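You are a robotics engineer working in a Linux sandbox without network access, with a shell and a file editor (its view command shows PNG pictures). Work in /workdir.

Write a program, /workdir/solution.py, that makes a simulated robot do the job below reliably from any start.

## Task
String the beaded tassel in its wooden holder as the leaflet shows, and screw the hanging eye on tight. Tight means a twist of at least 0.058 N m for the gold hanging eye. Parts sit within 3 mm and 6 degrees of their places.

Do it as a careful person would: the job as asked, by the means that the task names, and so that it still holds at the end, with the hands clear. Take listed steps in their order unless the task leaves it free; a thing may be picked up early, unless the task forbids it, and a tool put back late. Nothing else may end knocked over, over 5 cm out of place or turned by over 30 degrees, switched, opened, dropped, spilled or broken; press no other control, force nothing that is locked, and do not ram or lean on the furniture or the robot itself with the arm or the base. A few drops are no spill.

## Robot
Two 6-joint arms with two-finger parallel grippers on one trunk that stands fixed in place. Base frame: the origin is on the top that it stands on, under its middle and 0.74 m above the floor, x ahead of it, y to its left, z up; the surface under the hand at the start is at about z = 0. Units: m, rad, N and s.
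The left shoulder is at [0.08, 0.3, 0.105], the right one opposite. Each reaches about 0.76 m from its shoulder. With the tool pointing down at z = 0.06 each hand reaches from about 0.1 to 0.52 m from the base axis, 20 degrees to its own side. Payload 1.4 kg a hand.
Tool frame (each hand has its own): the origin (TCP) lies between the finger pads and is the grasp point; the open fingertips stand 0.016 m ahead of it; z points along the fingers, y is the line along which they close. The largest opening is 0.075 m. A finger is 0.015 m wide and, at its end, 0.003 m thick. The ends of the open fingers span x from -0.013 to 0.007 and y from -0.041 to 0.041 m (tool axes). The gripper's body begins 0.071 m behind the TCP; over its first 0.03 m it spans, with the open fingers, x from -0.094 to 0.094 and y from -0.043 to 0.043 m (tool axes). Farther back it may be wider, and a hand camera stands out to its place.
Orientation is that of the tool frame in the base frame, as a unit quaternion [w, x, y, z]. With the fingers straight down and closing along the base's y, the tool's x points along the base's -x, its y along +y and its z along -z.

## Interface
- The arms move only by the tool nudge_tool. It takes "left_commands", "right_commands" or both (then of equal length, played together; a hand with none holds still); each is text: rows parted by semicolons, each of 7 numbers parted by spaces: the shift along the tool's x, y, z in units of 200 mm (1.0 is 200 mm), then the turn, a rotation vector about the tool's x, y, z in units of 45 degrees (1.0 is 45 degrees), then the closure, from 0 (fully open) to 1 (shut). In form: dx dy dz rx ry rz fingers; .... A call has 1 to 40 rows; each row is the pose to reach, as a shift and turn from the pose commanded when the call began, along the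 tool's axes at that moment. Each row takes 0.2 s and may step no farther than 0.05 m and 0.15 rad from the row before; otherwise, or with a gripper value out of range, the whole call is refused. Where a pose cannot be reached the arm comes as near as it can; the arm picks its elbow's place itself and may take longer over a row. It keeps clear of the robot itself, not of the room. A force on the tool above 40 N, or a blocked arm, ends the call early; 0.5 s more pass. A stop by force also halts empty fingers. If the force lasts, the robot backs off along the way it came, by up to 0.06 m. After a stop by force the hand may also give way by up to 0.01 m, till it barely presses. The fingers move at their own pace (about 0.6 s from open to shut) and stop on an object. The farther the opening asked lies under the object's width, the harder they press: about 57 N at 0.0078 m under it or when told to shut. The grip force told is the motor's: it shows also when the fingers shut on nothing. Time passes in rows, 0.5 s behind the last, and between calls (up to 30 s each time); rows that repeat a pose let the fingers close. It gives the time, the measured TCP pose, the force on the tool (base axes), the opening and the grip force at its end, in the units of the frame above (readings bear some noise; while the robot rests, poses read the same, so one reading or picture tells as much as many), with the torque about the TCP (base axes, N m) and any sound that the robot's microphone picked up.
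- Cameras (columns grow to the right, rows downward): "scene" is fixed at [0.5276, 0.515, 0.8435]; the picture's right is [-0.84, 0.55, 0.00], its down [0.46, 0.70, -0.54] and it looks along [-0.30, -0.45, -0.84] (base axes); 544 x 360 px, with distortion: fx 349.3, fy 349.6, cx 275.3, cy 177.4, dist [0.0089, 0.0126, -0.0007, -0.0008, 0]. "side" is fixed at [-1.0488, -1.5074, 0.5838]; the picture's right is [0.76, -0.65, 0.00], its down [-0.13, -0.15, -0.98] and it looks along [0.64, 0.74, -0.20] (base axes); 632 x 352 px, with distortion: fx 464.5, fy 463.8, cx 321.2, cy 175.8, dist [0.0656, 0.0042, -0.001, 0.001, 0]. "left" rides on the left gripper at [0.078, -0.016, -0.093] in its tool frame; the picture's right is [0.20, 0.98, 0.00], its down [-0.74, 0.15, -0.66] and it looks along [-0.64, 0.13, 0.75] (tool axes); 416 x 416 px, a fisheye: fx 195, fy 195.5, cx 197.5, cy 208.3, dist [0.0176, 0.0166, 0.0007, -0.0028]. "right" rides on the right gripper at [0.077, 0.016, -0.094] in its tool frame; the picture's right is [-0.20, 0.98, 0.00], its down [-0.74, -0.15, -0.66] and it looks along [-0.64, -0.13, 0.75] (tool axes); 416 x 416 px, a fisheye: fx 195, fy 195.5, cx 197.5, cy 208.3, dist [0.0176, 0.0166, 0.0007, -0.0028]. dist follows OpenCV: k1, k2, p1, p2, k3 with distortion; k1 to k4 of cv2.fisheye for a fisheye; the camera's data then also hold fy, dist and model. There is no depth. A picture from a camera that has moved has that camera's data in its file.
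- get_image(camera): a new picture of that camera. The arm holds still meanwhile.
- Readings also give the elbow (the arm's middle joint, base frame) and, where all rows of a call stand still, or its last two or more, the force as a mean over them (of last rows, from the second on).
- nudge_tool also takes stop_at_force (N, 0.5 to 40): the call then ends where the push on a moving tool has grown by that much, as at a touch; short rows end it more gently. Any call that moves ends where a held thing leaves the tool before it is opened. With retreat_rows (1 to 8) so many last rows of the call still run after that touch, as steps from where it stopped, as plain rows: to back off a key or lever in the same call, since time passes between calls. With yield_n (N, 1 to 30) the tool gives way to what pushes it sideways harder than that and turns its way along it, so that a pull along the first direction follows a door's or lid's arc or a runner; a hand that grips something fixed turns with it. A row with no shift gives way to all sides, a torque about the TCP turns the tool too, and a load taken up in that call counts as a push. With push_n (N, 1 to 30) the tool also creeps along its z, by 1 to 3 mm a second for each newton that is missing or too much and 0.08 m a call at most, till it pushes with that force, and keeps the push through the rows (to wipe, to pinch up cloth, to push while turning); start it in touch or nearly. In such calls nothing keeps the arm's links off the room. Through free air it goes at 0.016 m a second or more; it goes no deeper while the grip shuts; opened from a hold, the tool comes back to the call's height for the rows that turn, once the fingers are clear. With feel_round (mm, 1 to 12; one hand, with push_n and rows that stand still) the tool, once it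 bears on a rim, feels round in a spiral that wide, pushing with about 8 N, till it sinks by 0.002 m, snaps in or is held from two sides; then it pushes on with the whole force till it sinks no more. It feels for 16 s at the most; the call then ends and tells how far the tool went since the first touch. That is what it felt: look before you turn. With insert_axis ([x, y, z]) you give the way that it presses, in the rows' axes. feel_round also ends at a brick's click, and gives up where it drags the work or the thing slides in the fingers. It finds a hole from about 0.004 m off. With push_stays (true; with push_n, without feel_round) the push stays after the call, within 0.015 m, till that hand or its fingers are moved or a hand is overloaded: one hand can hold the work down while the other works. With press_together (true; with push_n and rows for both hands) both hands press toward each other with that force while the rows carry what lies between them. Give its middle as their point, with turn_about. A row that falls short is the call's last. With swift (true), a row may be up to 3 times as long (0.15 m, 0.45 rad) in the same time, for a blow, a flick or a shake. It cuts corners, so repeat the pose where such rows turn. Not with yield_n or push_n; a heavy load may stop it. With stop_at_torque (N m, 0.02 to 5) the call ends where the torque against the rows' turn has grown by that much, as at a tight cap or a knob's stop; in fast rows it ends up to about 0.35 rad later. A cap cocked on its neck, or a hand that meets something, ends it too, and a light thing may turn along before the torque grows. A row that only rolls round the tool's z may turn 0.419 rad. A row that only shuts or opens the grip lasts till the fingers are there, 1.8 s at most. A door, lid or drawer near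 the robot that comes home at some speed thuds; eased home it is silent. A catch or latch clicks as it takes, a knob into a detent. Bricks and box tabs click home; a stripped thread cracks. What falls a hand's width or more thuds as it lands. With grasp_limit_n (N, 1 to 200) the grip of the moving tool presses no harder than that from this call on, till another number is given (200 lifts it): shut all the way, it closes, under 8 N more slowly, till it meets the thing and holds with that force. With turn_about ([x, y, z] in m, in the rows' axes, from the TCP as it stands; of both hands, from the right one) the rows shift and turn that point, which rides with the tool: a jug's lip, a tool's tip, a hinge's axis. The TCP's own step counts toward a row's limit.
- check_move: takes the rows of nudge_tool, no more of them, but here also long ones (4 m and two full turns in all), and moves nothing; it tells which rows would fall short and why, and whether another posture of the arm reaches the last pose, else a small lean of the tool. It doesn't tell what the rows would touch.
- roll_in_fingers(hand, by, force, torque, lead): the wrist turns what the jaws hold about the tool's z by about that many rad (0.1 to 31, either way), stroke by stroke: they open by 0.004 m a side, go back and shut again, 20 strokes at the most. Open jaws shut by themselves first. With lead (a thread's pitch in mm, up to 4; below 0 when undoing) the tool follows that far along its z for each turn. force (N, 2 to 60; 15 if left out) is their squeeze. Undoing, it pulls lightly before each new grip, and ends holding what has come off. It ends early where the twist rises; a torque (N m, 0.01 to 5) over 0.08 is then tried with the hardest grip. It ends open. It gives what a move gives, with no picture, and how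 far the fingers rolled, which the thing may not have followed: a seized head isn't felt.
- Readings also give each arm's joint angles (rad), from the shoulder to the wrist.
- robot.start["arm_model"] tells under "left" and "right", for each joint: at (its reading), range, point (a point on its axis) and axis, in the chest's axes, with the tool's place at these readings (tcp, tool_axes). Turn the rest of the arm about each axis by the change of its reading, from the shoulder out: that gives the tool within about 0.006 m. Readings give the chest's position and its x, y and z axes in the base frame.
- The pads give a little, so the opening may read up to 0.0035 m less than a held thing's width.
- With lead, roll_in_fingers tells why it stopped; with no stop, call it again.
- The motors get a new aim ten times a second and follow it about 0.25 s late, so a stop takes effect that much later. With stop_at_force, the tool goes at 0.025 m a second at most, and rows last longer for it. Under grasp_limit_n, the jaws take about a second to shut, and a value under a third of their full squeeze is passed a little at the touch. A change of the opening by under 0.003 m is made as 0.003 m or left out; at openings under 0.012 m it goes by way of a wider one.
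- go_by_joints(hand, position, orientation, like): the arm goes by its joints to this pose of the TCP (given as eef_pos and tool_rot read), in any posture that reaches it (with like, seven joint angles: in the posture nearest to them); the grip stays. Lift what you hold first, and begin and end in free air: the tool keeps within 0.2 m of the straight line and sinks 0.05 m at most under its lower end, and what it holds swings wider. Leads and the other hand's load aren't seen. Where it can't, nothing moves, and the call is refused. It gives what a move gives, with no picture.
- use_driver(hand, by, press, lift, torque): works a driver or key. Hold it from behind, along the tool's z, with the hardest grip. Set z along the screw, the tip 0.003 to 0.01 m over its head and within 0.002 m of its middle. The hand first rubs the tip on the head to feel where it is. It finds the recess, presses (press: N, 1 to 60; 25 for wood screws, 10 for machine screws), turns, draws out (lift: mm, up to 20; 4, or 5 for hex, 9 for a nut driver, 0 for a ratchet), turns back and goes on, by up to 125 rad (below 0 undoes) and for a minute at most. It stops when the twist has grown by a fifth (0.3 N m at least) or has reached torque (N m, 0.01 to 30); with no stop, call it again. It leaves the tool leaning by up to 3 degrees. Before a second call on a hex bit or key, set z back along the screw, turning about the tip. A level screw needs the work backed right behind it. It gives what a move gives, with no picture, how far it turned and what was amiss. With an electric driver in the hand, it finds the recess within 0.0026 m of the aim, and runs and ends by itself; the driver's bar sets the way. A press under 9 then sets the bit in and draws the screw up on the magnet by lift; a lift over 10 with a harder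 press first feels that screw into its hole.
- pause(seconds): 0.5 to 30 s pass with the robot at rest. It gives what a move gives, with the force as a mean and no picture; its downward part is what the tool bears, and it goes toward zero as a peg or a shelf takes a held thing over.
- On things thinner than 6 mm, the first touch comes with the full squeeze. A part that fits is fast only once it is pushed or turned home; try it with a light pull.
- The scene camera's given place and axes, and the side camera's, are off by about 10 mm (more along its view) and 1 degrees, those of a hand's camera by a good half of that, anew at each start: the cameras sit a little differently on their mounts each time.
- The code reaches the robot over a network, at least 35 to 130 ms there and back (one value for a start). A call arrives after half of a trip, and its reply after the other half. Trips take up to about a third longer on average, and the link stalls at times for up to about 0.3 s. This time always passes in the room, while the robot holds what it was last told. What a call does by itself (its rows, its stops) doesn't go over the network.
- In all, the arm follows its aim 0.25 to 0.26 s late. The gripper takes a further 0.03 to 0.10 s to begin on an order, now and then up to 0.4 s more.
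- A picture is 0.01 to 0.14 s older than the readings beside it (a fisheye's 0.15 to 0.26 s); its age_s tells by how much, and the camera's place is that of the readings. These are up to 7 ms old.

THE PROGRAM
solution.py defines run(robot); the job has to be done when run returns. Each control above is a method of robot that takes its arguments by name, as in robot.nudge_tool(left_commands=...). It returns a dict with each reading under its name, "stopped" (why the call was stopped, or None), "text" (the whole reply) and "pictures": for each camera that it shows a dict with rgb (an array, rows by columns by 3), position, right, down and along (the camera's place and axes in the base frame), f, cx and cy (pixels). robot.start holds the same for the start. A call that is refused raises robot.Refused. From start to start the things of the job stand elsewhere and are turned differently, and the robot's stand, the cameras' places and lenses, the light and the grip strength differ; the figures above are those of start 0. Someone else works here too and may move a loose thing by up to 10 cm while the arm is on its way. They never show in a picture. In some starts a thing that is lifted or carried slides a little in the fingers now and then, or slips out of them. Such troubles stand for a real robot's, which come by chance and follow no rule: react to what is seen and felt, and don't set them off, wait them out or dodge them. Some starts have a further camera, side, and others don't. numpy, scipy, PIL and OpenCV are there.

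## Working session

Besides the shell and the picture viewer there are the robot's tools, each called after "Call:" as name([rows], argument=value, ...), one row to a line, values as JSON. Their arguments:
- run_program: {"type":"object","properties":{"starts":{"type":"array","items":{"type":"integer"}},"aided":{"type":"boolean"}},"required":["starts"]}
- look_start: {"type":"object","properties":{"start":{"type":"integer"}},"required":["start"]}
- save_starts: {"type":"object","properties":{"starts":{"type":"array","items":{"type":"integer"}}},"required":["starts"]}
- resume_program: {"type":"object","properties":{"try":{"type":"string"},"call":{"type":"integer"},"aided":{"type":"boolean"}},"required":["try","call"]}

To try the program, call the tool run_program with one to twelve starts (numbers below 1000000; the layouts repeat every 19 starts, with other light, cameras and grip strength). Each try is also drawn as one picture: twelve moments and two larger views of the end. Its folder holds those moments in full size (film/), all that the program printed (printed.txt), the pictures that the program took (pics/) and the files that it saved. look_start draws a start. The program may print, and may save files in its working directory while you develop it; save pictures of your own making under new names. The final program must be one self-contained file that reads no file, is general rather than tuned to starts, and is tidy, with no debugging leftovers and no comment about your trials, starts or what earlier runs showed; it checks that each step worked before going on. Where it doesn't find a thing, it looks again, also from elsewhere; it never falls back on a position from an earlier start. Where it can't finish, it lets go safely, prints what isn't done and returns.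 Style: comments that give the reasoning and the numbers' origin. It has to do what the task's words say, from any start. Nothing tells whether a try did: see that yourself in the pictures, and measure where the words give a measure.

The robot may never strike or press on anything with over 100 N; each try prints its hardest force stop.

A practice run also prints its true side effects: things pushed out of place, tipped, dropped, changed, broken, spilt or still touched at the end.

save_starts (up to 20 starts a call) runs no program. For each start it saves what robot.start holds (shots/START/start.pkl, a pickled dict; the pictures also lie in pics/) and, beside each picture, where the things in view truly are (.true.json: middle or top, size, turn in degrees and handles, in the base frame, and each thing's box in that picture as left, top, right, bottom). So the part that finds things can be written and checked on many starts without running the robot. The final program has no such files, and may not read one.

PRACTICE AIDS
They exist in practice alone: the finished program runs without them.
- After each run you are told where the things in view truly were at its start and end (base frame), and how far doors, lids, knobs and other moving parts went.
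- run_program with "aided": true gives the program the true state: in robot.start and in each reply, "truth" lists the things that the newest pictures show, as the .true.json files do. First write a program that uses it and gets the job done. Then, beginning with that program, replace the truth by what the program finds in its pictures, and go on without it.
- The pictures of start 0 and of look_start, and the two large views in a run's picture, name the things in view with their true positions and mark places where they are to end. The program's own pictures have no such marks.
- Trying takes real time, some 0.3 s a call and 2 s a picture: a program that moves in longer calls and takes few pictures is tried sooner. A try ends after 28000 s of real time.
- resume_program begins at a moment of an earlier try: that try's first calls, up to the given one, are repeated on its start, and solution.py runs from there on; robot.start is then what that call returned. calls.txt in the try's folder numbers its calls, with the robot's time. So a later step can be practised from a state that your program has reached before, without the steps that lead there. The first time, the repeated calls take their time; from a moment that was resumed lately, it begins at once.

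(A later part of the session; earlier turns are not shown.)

```bash
cd /workdir/dev; sed -n 401,800p p7_job.py
```

```text
    def stack(self):
        """The strung parts and the rod above them, with the origin at the rod's tip."""
        pieces, height = [], SKIRT_TOP - ROD_TIP
        for kind in self.strung:
            pieces += [piece.raised(height + kind.height) for piece in kind.shape]
            height += 2 * kind.height
        # The eye's barrel goes from 3 mm above the tip to 2 mm under it as it is screwed on.
        return pieces + [EYE.shape[0].raised(0.5 * MM) if self.eye_on else rod(self.top).raised(-ROD_TIP)]

    @property
    def tip(self):
        return self.skirt.shifted(ROD_TIP * UP)

    def observe(self, watcher, target):
        """Post a hand where its camera sees the target at right angles to the other's."""
        heading, lean, back = grid(HEADINGS, np.array([35, 45, 55]) * DEG, [0.09, 0.11, 0.14, 0.18])
        axes = tool_axes(heading, lean)
        links = watcher.solve(Pose(target + back[:, None] * unit(axes @ watcher.mount.at) + 0.015 * UP, axes))
        room = self.planner.clearance(watcher, links, OPEN, other=watcher.other.links)
        across = abs(np.sin(heading - bearing(target - watcher.other.tool(watcher.other.mount.at))))
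        cost = 10 * back - 2 * across + 0.3 * abs(links[:, 4] - math.pi / 2) + abs(lean - 45 * DEG)
        watcher.grip(OPEN)
        k = self.planner.travel(watcher, links, np.where(room > 25 * MM, cost, np.inf), tries=8)
        say('  watcher', k is not None and '%.0f %.0f %.2f across %.2f' % (heading[k] / DEG, lean[k] / DEG, back[k], across[k]))  #D

    def compare(self, hand, shape, guess, spot):
        """From both cameras: where the load's foot lies in the tool's axes, and where a spot on something else is.

        The unknowns are those two places and the offset between the two arms' calibrations. Each piece of evidence
        tells the sum of some of them, with a covariance.
        """
        foot = -hand.load.kind.height * UP
        # The load lies midway between the pads. Along them it is where it was taken, unless it has slid a little.
        doubt = hand.tool.axes @ np.diag([2 * MM, 0.7 * MM, 2.5 * MM]) ** 2 @ hand.tool.axes.T
        evidence = [((1, 0, 0), (hand.tool @ hand.load.pose)(foot), doubt),
                    ((0, 1, 0), guess(spot), np.eye(3) * (20 * MM) ** 2),
                    ((0, 0, 1), np.zeros(3), np.eye(3) * (5 * MM) ** 2)]

        def learn(unknowns, fit, part, origin=0):
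            if fit.support > 0.5:
                # Along the line of sight only the apparent size tells, which blur and shade falsify by some per cent.
                sight = fit.pose(part) - view.camera.at
                spread = fit.spread_at(part) + np.outer(sight, sight) * 0.03 ** 2 + np.eye(3) * (0.25 * MM) ** 2
                evidence.append((unknowns, fit.pose(part) - origin, spread))
            return fit.support > 0.5

        for looker in (hand, hand.other):
            view, tool, foreign = looker.look(), hand.tool, int(looker is not hand)
            if foreign:
                own, (_, pieces) = view.blockers
                view.blockers = [own]
                fingers = view.fit(fingertips(hand.gap), tool, 3.5 * MM, 1 * DEG)
                if learn((0, 0, 1), fingers, 10 * MM * UP, tool(10 * MM * UP)):
                    tool = fingers.pose
                view.blockers.append((tool, pieces))
                say('    fingers %.2f/%.2f' % (fingers.support, fingers.seen), (tool.at - hand.tool.at) / MM, end='')  #D
            load = view.fit(hand.load.shape, tool @ hand.load.pose, 3 * MM, 2 * DEG)
            view.blockers.append((load.pose, hand.load.shape))
            fixed = view.fit(shape, guess, 5 * MM, 1.5 * DEG)
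            learn((1, 0, foreign), load, foot)
            learn((0, 1, foreign), fixed, spot)
            say('    [%d] %s load %.2f/%.2f' % (view.n, looker.name[0], load.support, load.seen), tool.local(load.pose.at) / MM, 'fixed %.2f/%.2f' % (fixed.support, fixed.seen), fixed.pose(spot) / MM, 'd', (fixed.pose(spot) - load.pose(foot)) / MM)  #D
        if not any(unknowns[1] for unknowns, _, _ in evidence[3:]):
            raise Setback(f"neither camera sees where the {hand.load.kind.name} goes")
        held, target, _ = fuse(evidence)
        say('   way', (target - held) / MM, 'slid', (hand.tool.local(held) - hand.load.pose(foot)) / MM, tr(self.robot, hand.load.kind, hand.tool.at))  #D
        return hand.tool.local(held), target

    def align(self, hand, shape, guess, spot, standoff):
        """Centre the load's foot at the standoff above a spot. Returns how high above the spot it is then."""
        height, axes = None, hand.tool.axes
        for attempt in range(8):
            held, target = self.compare(hand, shape, guess, spot)
            # Only the first pictures, from higher up, show the spot's height well.
            height = target[2] = target[2] if height is None else height
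            goal = Pose(target + standoff * UP, axes)
            way = goal.at - hand.tool(held)
            if attempt and length(way[:2]) < (0.9 * MM if attempt < 4 else 1.5 * MM):
                return standoff - way[2]
            if abs(way[2]) > 3 * MM or length(way[:2]) > 3 * MM:
                hand.move(goal.shifted(-axes @ held), 0.004)
            hand.home_in(held, goal)
        raise Setback(f"the {hand.load.kind.name} does not come to rest over its place")

    def lower(self, hand, distance, shape, guess, spot):
        """Lower the load gently. Returns where the spot is then from its foot."""
        hand.shift(-distance * UP, 0.002, free=False)
        held, target = self.compare(hand, shape, guess, spot)
        say('   inserted', hand.force, (target - hand.tool(held)) / MM)  #D
        return target - hand.tool(held)

    def seat_skirt(self):
        hand = self.fetch(SKIRT)
        self.observe(hand.other, self.scene.holder.pose.at + 0.04 * UP)
        with contextlib.suppress(Dropped):  # it may have dropped into its place
            rim = HOLDER.shape, self.scene.holder.pose, (RIM - HOLDER.height) * UP
            way = self.lower(hand, self.align(hand, *rim, 13 * MM) + 11 * MM, *rim)
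            if way[2] < 5 * MM or length(way[:2]) > 6 * MM:
                raise Setback("the skirt caught on the holder's rim")
            hand.shift((way[2] - RIM + SEAT - 2 * MM) * UP, 0.004, free=False)
        hand.grip(opening(SKIRT))
        hand.back_off(0.05, 0.02)
        self.skirt = Pose(self.goal(SKIRT)[1])
        self.planner.add(SKIRT.balls, self.skirt)
        if not self.inspect(likely=False):
            self.skirt, self.planner.built = None, np.zeros((0, 4))
            raise Setback("the skirt does not stand in the holder")
        del self.scene.kinds[SKIRT]

    def margin(self, hand):
        """By how much more of the newest part's outline shows than of the rod inside it; [] if there is no telling."""
        stack, view = self.stack(), hand.look()
        newest = stack[-2 if self.strung and not self.eye_on else -1]
        # The rest of the tassel alone tells where to look, or the fit would slide to something like that part.
        rest = [Piece(piece.points) if piece is newest and self.strung else piece for piece in stack]
        whole = view.fit(rest + [SKIRT.shape[2].raised(-ROD_TIP)], self.tip, 5 * MM, 1.5 * DEG)
        part = view.fit([newest], whole.pose, 1.5 * MM, 0.5 * DEG, (4, 3, 2))
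        bare = view.fit([hidden_rod(newest)], whole.pose, 0.7 * MM, 0.5 * DEG, (2, 2)).support if self.strung else 0
        say('   inspect [%d] %s %s %.2f/%.2f last %.2f/%.2f bare %.2f' % (view.n, hand.name[0], (self.strung or [SKIRT])[-1].name.replace(' ', '_'), whole.support, whole.seen, part.support, part.seen, bare), (whole.pose.at - self.tip.at) / MM, whole.pose.axes[:2, 2] / DEG, tr(self.robot, (self.strung or [SKIRT])[-1], self.skirt.at))  #D
        clear = whole.support > 0.5 and part.seen > 0.3 and length(view.camera.at - self.tip.at) < 0.3
        return [part.support - bare] if clear else []

    def inspect(self, likely):
        """Whether the newest part is in its place; `likely` if it was seen to go there.
        If neither camera can tell from where it is, they move."""
        margins = self.margin(self.hands[0]) + self.margin(self.hands[1])
        for hand in self.hands:
            if not margins:
                self.observe(hand, self.tip.at)
                margins = self.margin(hand)
        return bool(margins) and np.mean(margins) > -0.2 * likely  # about 0.6 with the part and -0.6 without

    def string(self, kind):
        hand = self.fetch(kind)
        self.observe(hand.other, self.tip.at)
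        with contextlib.suppress(Dropped):  # it may have dropped into its place
            tip = self.stack(), self.tip, 0 * UP
            way = self.lower(hand, self.align(hand, *tip, 7 * MM) + 11 * MM, *tip)
            if way[2] < 6 * MM or length(way[:2]) > 4 * MM:
                raise Setback(f"the {kind.name} missed the rod")
            # Down as far as the gripper clears the rod's tip; the bead slides the rest of the way.
            hand.shift((way[2] - min(60 * MM, ROD_TIP - self.top - 2 * MM)) * UP, 0.004, free=False)
        held = hand.load is not None
        hand.grip(opening(kind))
        hand.back_off(0.04, 0.03)
        self.planner.add(kind.balls, self.skirt.shifted((self.top + kind.height) * UP))
        self.strung.append(kind)
        if not self.inspect(likely=held):
            self.strung.pop()
            raise Setback(f"the {kind.name} is not on the rod")
        if kind not in BEADS[len(self.strung):]:
            del self.scene.kinds[kind]

    # ------------------------------------------------------------ the hanging eye

    def set_eye(self):
        hand = self.fetch(EYE)
        self.observe(hand.other, self.tip.at)
        with contextlib.suppress(Dropped):  # it may have dropped into its place
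            if not self.catch_thread(hand, self.align(hand, self.stack(), self.tip, 0 * UP, 8 * MM)):
                raise Setback("the eye missed the rod's end")
        held = hand.load is not None
        hand.grip(50 * MM)
        state(self.robot, hand, 'eye set')  #D
        hand.back_off(0.04, 0.02)
        self.planner.add(EYE.balls, self.tip.shifted(2 * MM * UP))
        self.check_eye(likely=held)
        del self.scene.kinds[EYE]

    def catch_thread(self, hand, height):
        """Set the eye down on the rod's end, and try whether the thread has taken it: then the tassel comes along
        when the eye is lifted. In doubt it counts as caught, or it might drag the tassel out of the holder."""
        with contextlib.suppress(Setback):
            way = self.lower(hand, height + 7 * MM, self.stack(), self.tip, 0 * UP)
            low = hand.tool
            hand.shift(20 * MM * UP, 0.004, free=False)
            held, target = self.compare(hand, self.stack(), self.tip.shifted((hand.tool.at - low.at) / 2), 0 * UP)
            say('  pull', (hand.tool.at - low.at) / MM, 'way', way / MM, 'then', (target - hand.tool(held)) / MM)  #D
            if (way - target + hand.tool(held))[2] > 6 * MM:
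                return False
            hand.move(low.shifted(-1 * MM * UP), 0.004, free=False)
        return True

    def check_eye(self, likely):
        self.eye_on = True
        if not self.inspect(likely):
            self.eye_on = False
            raise Setback("the eye is not on the rod")

    def plan_screwing(self):
        """Who holds the skirt from which side, so that the other hand has the longest stroke; the best first."""
        plans, own = [], (self.planner, self.scene.holder)
        for holder in self.hands:
            turner = holder.other
            holds = holder.solve(tool_poses(SKIRT_GRIP, self.skirt([0, 0, HOLD_HEIGHT]), about(UP, HEADINGS)))
            arc = turner.solve(tool_poses(EYE_GRIP, self.tip.at, about(UP, HEADINGS)))
            room = self.planner.clearance(holder, holds, 60 * MM, own)
            for k in np.flatnonzero((room > 0) & (holder.slack(holds) > 0.1)):
                clear = self.planner.clearance(turner, arc, 50 * MM, own, holds[k])
                steps = run_ahead((clear > 15 * MM) & (turner.slack(arc) > 0.12))
                start = HEADINGS[steps.argmax()]
                end = start - steps.max() * 10 * DEG
                apart = min(abs(wrap(np.array([start, end]) - HEADINGS[k])).min(), 80 * DEG)
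                if steps.max() > 3:
                    cost = 0.5 * abs(holds[k, 4] - math.pi / 2) - 3 * (start - end) - apart
                    plans.append((cost, holder, HEADINGS[k], start, end))
        return sorted(plans, key=lambda plan: plan[0])

    def hold_skirt(self, hand, heading):
        """Close a hand on the skirt just above the cup. Returns whether it got there."""
        def grasp(holder):
            return tool_poses(SKIRT_GRIP, holder(0 * UP) + (self.skirt.at[2] + HOLD_HEIGHT - HOLDER.height) * UP, about(UP, heading))

        self.make_way(hand.other)
        hand.grip(60 * MM)
        holder = self.scene.holder.pose
        if self.planner.travel(hand, [hand.solve(grasp(holder).shifted(0.02 * UP - 0.045 * level(heading)))]) is None:
            return False
        for attempt in range(5):
            fit = hand.look().fit(HOLDER.shape, holder, 4 * MM, 1.5 * DEG)
            if fit.support > 0.5:
                holder = Pose(fit.pose([0, 0, 0.04]) - 0.04 * UP, holder.axes)
            way = grasp(holder).at - hand.tool.at
            say('   hold %.2f/%.2f' % (fit.support, fit.seen), way / MM, hand.force)  #D
            if length(way) > 4 * MM:
                hand.move(grasp(holder), 0.006)
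            elif length(way[:2]) > 1 * MM:
                hand.home_in(0 * UP, grasp(holder), 0.6 * MM, 0.5)
            else:
                break
        if length(way) < 6 * MM:
            hand.grip(0, 40)
        say('   gap', hand.gap / MM)  #D
        if 23 * MM < hand.gap < 35 * MM:
            return True
        hand.grip(60 * MM)
        hand.back_off(0.045, 0.02)
        return False

    def twist(self, turner):
        """The torque about the tassel's axis that the two hands bear against each other: the mean of both readings."""
        turning, holding = (hand.torque[2] + np.cross(hand.tool.at - self.skirt.at, hand.force)[2]
                            for hand in (turner, turner.other))
        return (turning - holding) / 2

    def tighten_eye(self):
        """One hand holds the skirt, which would spin in the cup, while the other screws the eye down."""
        for cost, holder, heading, start, end in self.plan_screwing()[:6]:
            say('  plan', holder.name, cost, heading / DEG, start / DEG, end / DEG)  #D
            if self.hold_skirt(holder, heading):
                break
        else:
            raise Setback("no hand can hold the skirt")
        hand = holder.other
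        stroke = Stroke(hand, start, end, self.tip.at, self.stack())
        hand.grip(50 * MM)
        if self.planner.travel(hand, [hand.solve(stroke.pose(start, 45 * MM))]) is None:
            raise Setback("there is no way to the eye")
        stroke.rehearse()
        checkpoint(self)  #D
        tight = self.screw(hand, stroke)
        hand.grip(50 * MM)
        hand.shift(45 * MM * UP)
        holder.grip(60 * MM)
        holder.back_off(0.045, 0.02)
        self.check_eye(likely=tight)
        if not tight:
            raise Setback("the eye does not get tight")
        self.tight = True

    def screw(self, hand, stroke):
        """Turn the eye stroke by stroke. Returns whether it is tight."""
        force, stiff = GRIP, 0
        for count in range(40):  # the thread has about 6.5 turns, some 22 strokes
            stroke.sight(0)
            hand.home_in(0 * UP, stroke.pose(stroke.start, EYE_RISE), 0.8 * MM, 0.7)
            hand.grip(0, force)
            if hand.gap < EYE.radius:
                return False
            twists = []
            marks = np.linspace(stroke.start, stroke.end, 2 if force == GRIP else 7)
            for here, there in zip(marks, marks[1:]):
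                stroke.turn(here, there, EYE_RISE - 1.5 * MM, free=False)
                twists.append(self.twist(hand))
                if twists[-1] > FIRM:
                    break
            gap = hand.gap  #D
            hand.grip(36 * MM)
            state(self.robot, hand, 'stroke %d' % count, (np.round(twists, 2), 'open %.2f' % self.twist(hand), gap, (stroke.tops[0] * 1e3).round(1)))  #D
            stiff = stiff + 1 if np.median(twists[-3:]) > STIFF else 0
            if twists[-1] > FIRM or stiff == 3:
                return True
            if twists[-1] > 0.07:  # the light grip would slip from about 0.09 N m on
                force = FULL_GRIP
            stroke.turn(there, stroke.start, EYE_RISE)
        return False

    # ------------------------------------------------------------ the whole job

    def steps(self):
        """What is left to do, in the leaflet's order: (words, the part to be fetched, the step)."""
        steps = [("finding the holder", None, self.survey)] * (self.scene.holder is None)
        steps += [("standing the skirt in the holder", SKIRT, self.seat_skirt)] * (self.skirt is None)
        steps += [(f"stringing the {kind.name}", kind, functools.partial(self.string, kind))
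                  for kind in BEADS[len(self.strung):]]
        steps += [("setting the eye on", EYE, self.set_eye)] * (not self.eye_on)
        return steps + [("tightening the eye", None, self.tighten_eye)] * (not self.tight)

    def assemble(self):
        setbacks = collections.Counter()
        while self.steps():
            _, kind, step = self.steps()[0]
            left = len(self.steps())
            checkpoint(self) if not setbacks[left] else 0  #D
            try:
                step()
            except Setback as setback:
                print(f"Setback: {setback}")
                say('   at [%d]' % self.robot.n)  #D
                setbacks[left] += 1
                self.recover(self.steps()[0][1], setbacks[left] % 3 == 0)
                if setbacks[left] == 10:
                    return

    def recover(self, kind, afresh):
        """After a setback a load goes straight up, clear of the rod; `afresh` it is put down to be taken anew.
        Empty hands open, rise and look what has become of the part."""
        loaded = [hand for hand in self.hands if hand.load]
        if kind and (afresh or not loaded):
            self.scene.tumbled(kind)
        for hand in self.hands:
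            hand.rest()
            with contextlib.suppress(Setback):
                if hand.load:
                    way = self.goal(kind)[0] - hand.tool(hand.load.pose.at)
                    hand.shift(max(25 * MM, way[2] * (length(way[:2]) < 30 * MM)) * UP, free=False)
                else:
                    hand.grip(OPEN)
                    if length(hand.links - PARK) > 0.2:
                        hand.shift(25 * MM * UP)
                        self.watch(hand)
        if loaded and loaded[0].load and afresh:
            with contextlib.suppress(Setback):
                self.put_down(loaded[0])

    def withdraw(self):
        """Put down what is held, and take both hands up and away."""
        for hand in self.hands:
            with contextlib.suppress(Setback):
                if hand.load:
                    self.put_down(hand)
        for hand in self.hands + self.hands[:1]:  # the first may have to wait for the second to be out of its way
            with contextlib.suppress(Setback):
                hand.grip(OPEN)
                self.make_way(hand)


def run(robot):
    robot = Rec(robot)  #D
    job = Job(robot)
    job = restore(robot, '/workdir/runs/' + RESUME) if RESUME else job  #D
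    hook(job)  #D
    job.assemble()
    job.withdraw()
    robot.save()  #D
    if job.steps():
        print("Not done: " + "; ".join(words for words, _, _ in job.steps()))
    else:
        print("The tassel is strung and its eye is tight.")
```

```bash
cd /workdir/dev; cat dbg.py ex.py e8.py e10.py mk.sh lg.sh
```

```text
import pickle as _pk
np.set_printoptions(precision=2,suppress=True,linewidth=190)
class Rec:
    """Records pictures and replies of a development run."""
    def __init__(s,robot): s.r=robot; s.start=robot.start; s.Refused=robot.Refused; s.log=[]; s.moves=[]; s.last=robot.start; s.truth=robot.start.get('truth'); s.n=0; s.tag=''
    def __getattr__(s,name):
        def call(**kw):
            r=getattr(s.r,name)(**kw); s.n+=1
            if r.get('truth'): s.truth=r['truth']+[t for t in s.truth or [] if t['name'] not in [u['name'] for u in r['truth']]]
            if name=='get_image' and kw['camera']=='scene': pass
            elif name=='get_image': s.log.append(dict(n=s.n,tag=s.tag,cam=kw['camera'],pic=r['pictures'][kw['camera']],truth=r.get('truth'),read={k:v for k,v in s.last.items() if k not in('pictures','truth','text')}))
            elif 'time' in r:
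                s.last=r; s.moves.append(dict(n=s.n,name=name,**{k:v for k,v in r.items() if k not in('pictures','truth','text')}))
                if r.get('stopped'): print('   [%d] STOP'%s.n,r['stopped'][:200])
                for line in r['text'].split('\n'):
                    if 'sound' in line.lower() or 'hear' in line.lower(): print('   [%d]'%s.n,line[:200])
            return r
        return call
    def true(s,name,near=None):
        T=[t for t in s.truth if name in t['name']]
        if near is not None: T.sort(key=lambda t:np.linalg.norm(np.array(t['centre'])-near))
        return T[0] if T else None
    def save(s,**kw): _pk.dump(dict(log=s.log,moves=s.moves,drives=DRIVES,start=s.start,**kw),open('log.pkl','wb'))
_look=Hand.look
def _logged_look(self):
    v=_look(self); e=self.robot.log[-1]; e.update(q=self.q,play=self.play,gap=self.gap,oq=self.other.q,oplay=self.other.play,ogap=self.other.gap,flaws=self.flaws,oflaws=self.other.flaws,mount=(self.mount.at,self.mount.axes)); v.n=self.robot.n; return v
Hand.look=_logged_look
def report(robot,scene):
    T=robot.start.get('truth') or []
    for th in scene.things:
        if th.gone: continue
        c=[t for t in T if t['name']==th.kind.name]; off=th.pose([0,0,0.0095]) if th.kind is EYE else th.pose.at
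        say('  %-17s n=%d w=%.1f'%(th.kind.name,len(th.sightings),th.worth),th.pose.at[:2]*1e3,min(((off-t['centre'])[:2]*1e3 for t in c),key=length) if c else '')
def tr(robot,kind,near):
    t=robot.true(kind.name,near) if robot.truth else None
    return t and 'TRUE %s tilt %s yaw %s'%(t['centre'],t['tilt'],t['yaw'])
def say(*a,**k): print(*a,**k,file=_LOG); _LOG.flush()
_LOG=open('log.txt','w')
_print=print
def print(*a,**k):
    _print(*a,**k)
    if 'file' not in k: _print(*a,**k,file=_LOG)
def _rebuild(name): return object.__new__(globals()[name])
class _P(_pk.Pickler):
    def persistent_id(s,o):
        if isinstance(o,Kind): return ('kind',o.name)
        if isinstance(o,Rec): return ('robot','')
        if isinstance(o,type) and globals().get(o.__name__) is o and o.__name__ in('Job','Hand','Scene','Planner','Thing','Sighting','Pose','View','Piece','Kinematics','Load','Stroke','Grasp'): return ('class',o.__name__)
        if isinstance(o,np.ndarray) and o.ndim==3 and o.shape[0]>300: return ('none','')
def checkpoint(job):
    with open('state_%d.pkl'%(job.robot.n+job.robot.base),'wb') as f: _P(f).dump(job)
    say('CHECKPOINT',job.robot.n+job.robot.base,'t=%.0f'%job.robot.last['time'])
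def restore(robot,path):
    class U(_pk.Unpickler):
        def persistent_load(s,p): return {'kind':lambda:next(k for k in KINDS if k.name==p[1]),'robot':lambda:robot,'class':lambda:globals()[p[1]],'none':lambda:None}[p[0]]()
    robot.base=int(path.split('_')[-1][:-4]); return U(open(path,'rb')).load()
Rec.base=0
_drive=Hand.drive; _send=Hand.send
def _logged_drive(self,path,closure=None,free=True):
    e=dict(n=self.robot.n,hand=self.name,q0=self.q,l0=self.links,path=np.array(path),extra=self.extra_lead.copy(),free=free,load=self.load and self.load.kind.name)
    _drive(self,path,closure,free); e.update(q1=self.q,l1=self.links,aim=self.arm.inverse(self.aim.at,self.aim.axes),w=self.weight(self.q)); DRIVES.append(e)
Hand.drive=_logged_drive; DRIVES=[]
_objection=Hand.objection; _SEEN={}
def _logged_objection(self,path):
    import re
    t=_objection(self,path)
    if t:
        key=re.sub(r'[\d.,\- ]+','',t); _SEEN[key]=_SEEN.get(key,0)+1
        if _SEEN[key]<2: say('    [%d] OBJECTION'%self.robot.n,t.replace('\n',' | ')[:300])
    return t
Hand.objection=_logged_objection
def state(robot,hand,tag,extra=''):
    if not robot.truth: say(tag,extra); return
    robot.get_image(camera='scene'); e,s=robot.true('eye'),robot.true('skirt')
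    say(tag,'eye',e['centre'],e['tilt'],'sk',s['centre'][2],s['yaw'],'rel',round(wrap((e['yaw']-s['yaw'])*DEG)/DEG),extra)
def hook2(job,hand,tag):
    if job.robot.truth:
        job.robot.get_image(camera='scene'); hand.look(); say('   ',tag,tr(job.robot,CAP,hand.tool.at),hand.tool.at/MM,hand.force,hand.gap/MM,job.robot.last[hand.name+'_finger_force'])
def hook(job): pass
# practice only: lets parts fall on purpose during the carry, to exercise the recovery
def hook(job):
    rng=np.random.default_rng(int(abs(job.robot.start['left_eef_pos'][0])*1e4)+int(abs(job.robot.start['right_eef_pos'][1])*1e4)*7+1)
    done=set(); drive=Hand.drive; rows=Hand.rows; Hand.slip=None; job.tight=True
    def d(self,path,closure=None,free=True):
        key=len(job.steps())
        if self.load and len(path)>=9 and free and key not in done:
            done.add(key)
            if rng.random()<(0.25 if self.load.kind is SKIRT else 0.8 if self.load.kind in(EYE,CAP) else 0.5):
                f=rng.uniform(0.15,0.95); self.slip=min(int(f*len(path)),len(path)-3,36)
                say('TESTDROP',self.load.kind.name,'f %.2f'%f,self.place(np.array(path[self.slip])).at/MM)
                kind=self.load.kind
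                try: drive(self,path,closure,free)
                finally:
                    self.slip=None; job.robot.pause(seconds=1.5); job.robot.get_image(camera='scene')
                    say('TESTLAND',[(t['centre'],t['tilt']) for t in job.robot.truth if t['name']==kind.name],'holder',job.scene.holder.pose.at[:2]/MM)
                return
        drive(self,path,closure,free)
    def r(self,poses):
        out=rows(self,poses)
        if self.slip is not None:
            k=self.name+'_commands'; R=out[k].split('; ')
            for i in range(self.slip,self.slip+2): R[i]=' '.join(R[i].split()[:6]+['%.3f'%max(0,1-(self.load.width+14*MM)/OPEN)])
            out[k]='; '.join(R); self.slip=None
        return out
    Hand.drive=d; Hand.rows=r
#!/bin/bash
cd /workdir/dev; cat "$@" > ../solution.py; python3 -m py_compile ../solution.py
#!/bin/bash
# lg.sh RUN from to : log lines between call numbers
python3 - "$@" <<'PY'
import sys,re,glob
n=0;lo,hi=int(sys.argv[2]),int(sys.argv[3]); full=len(sys.argv)>4
for l in open(glob.glob('/workdir/runs/'+sys.argv[1]+'/log.txt')[0]):
    m=re.search(r'\[(\d+)\]|CHECKPOINT (\d+)',l)
    if m: n=int(m.group(1) or m.group(2))
    if lo<=n<=hi and (full or not l.startswith('    ')): print(re.sub(' +',' ',l.rstrip()).replace('[ ','[').replace(' ]',']')[:210])
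PY
```

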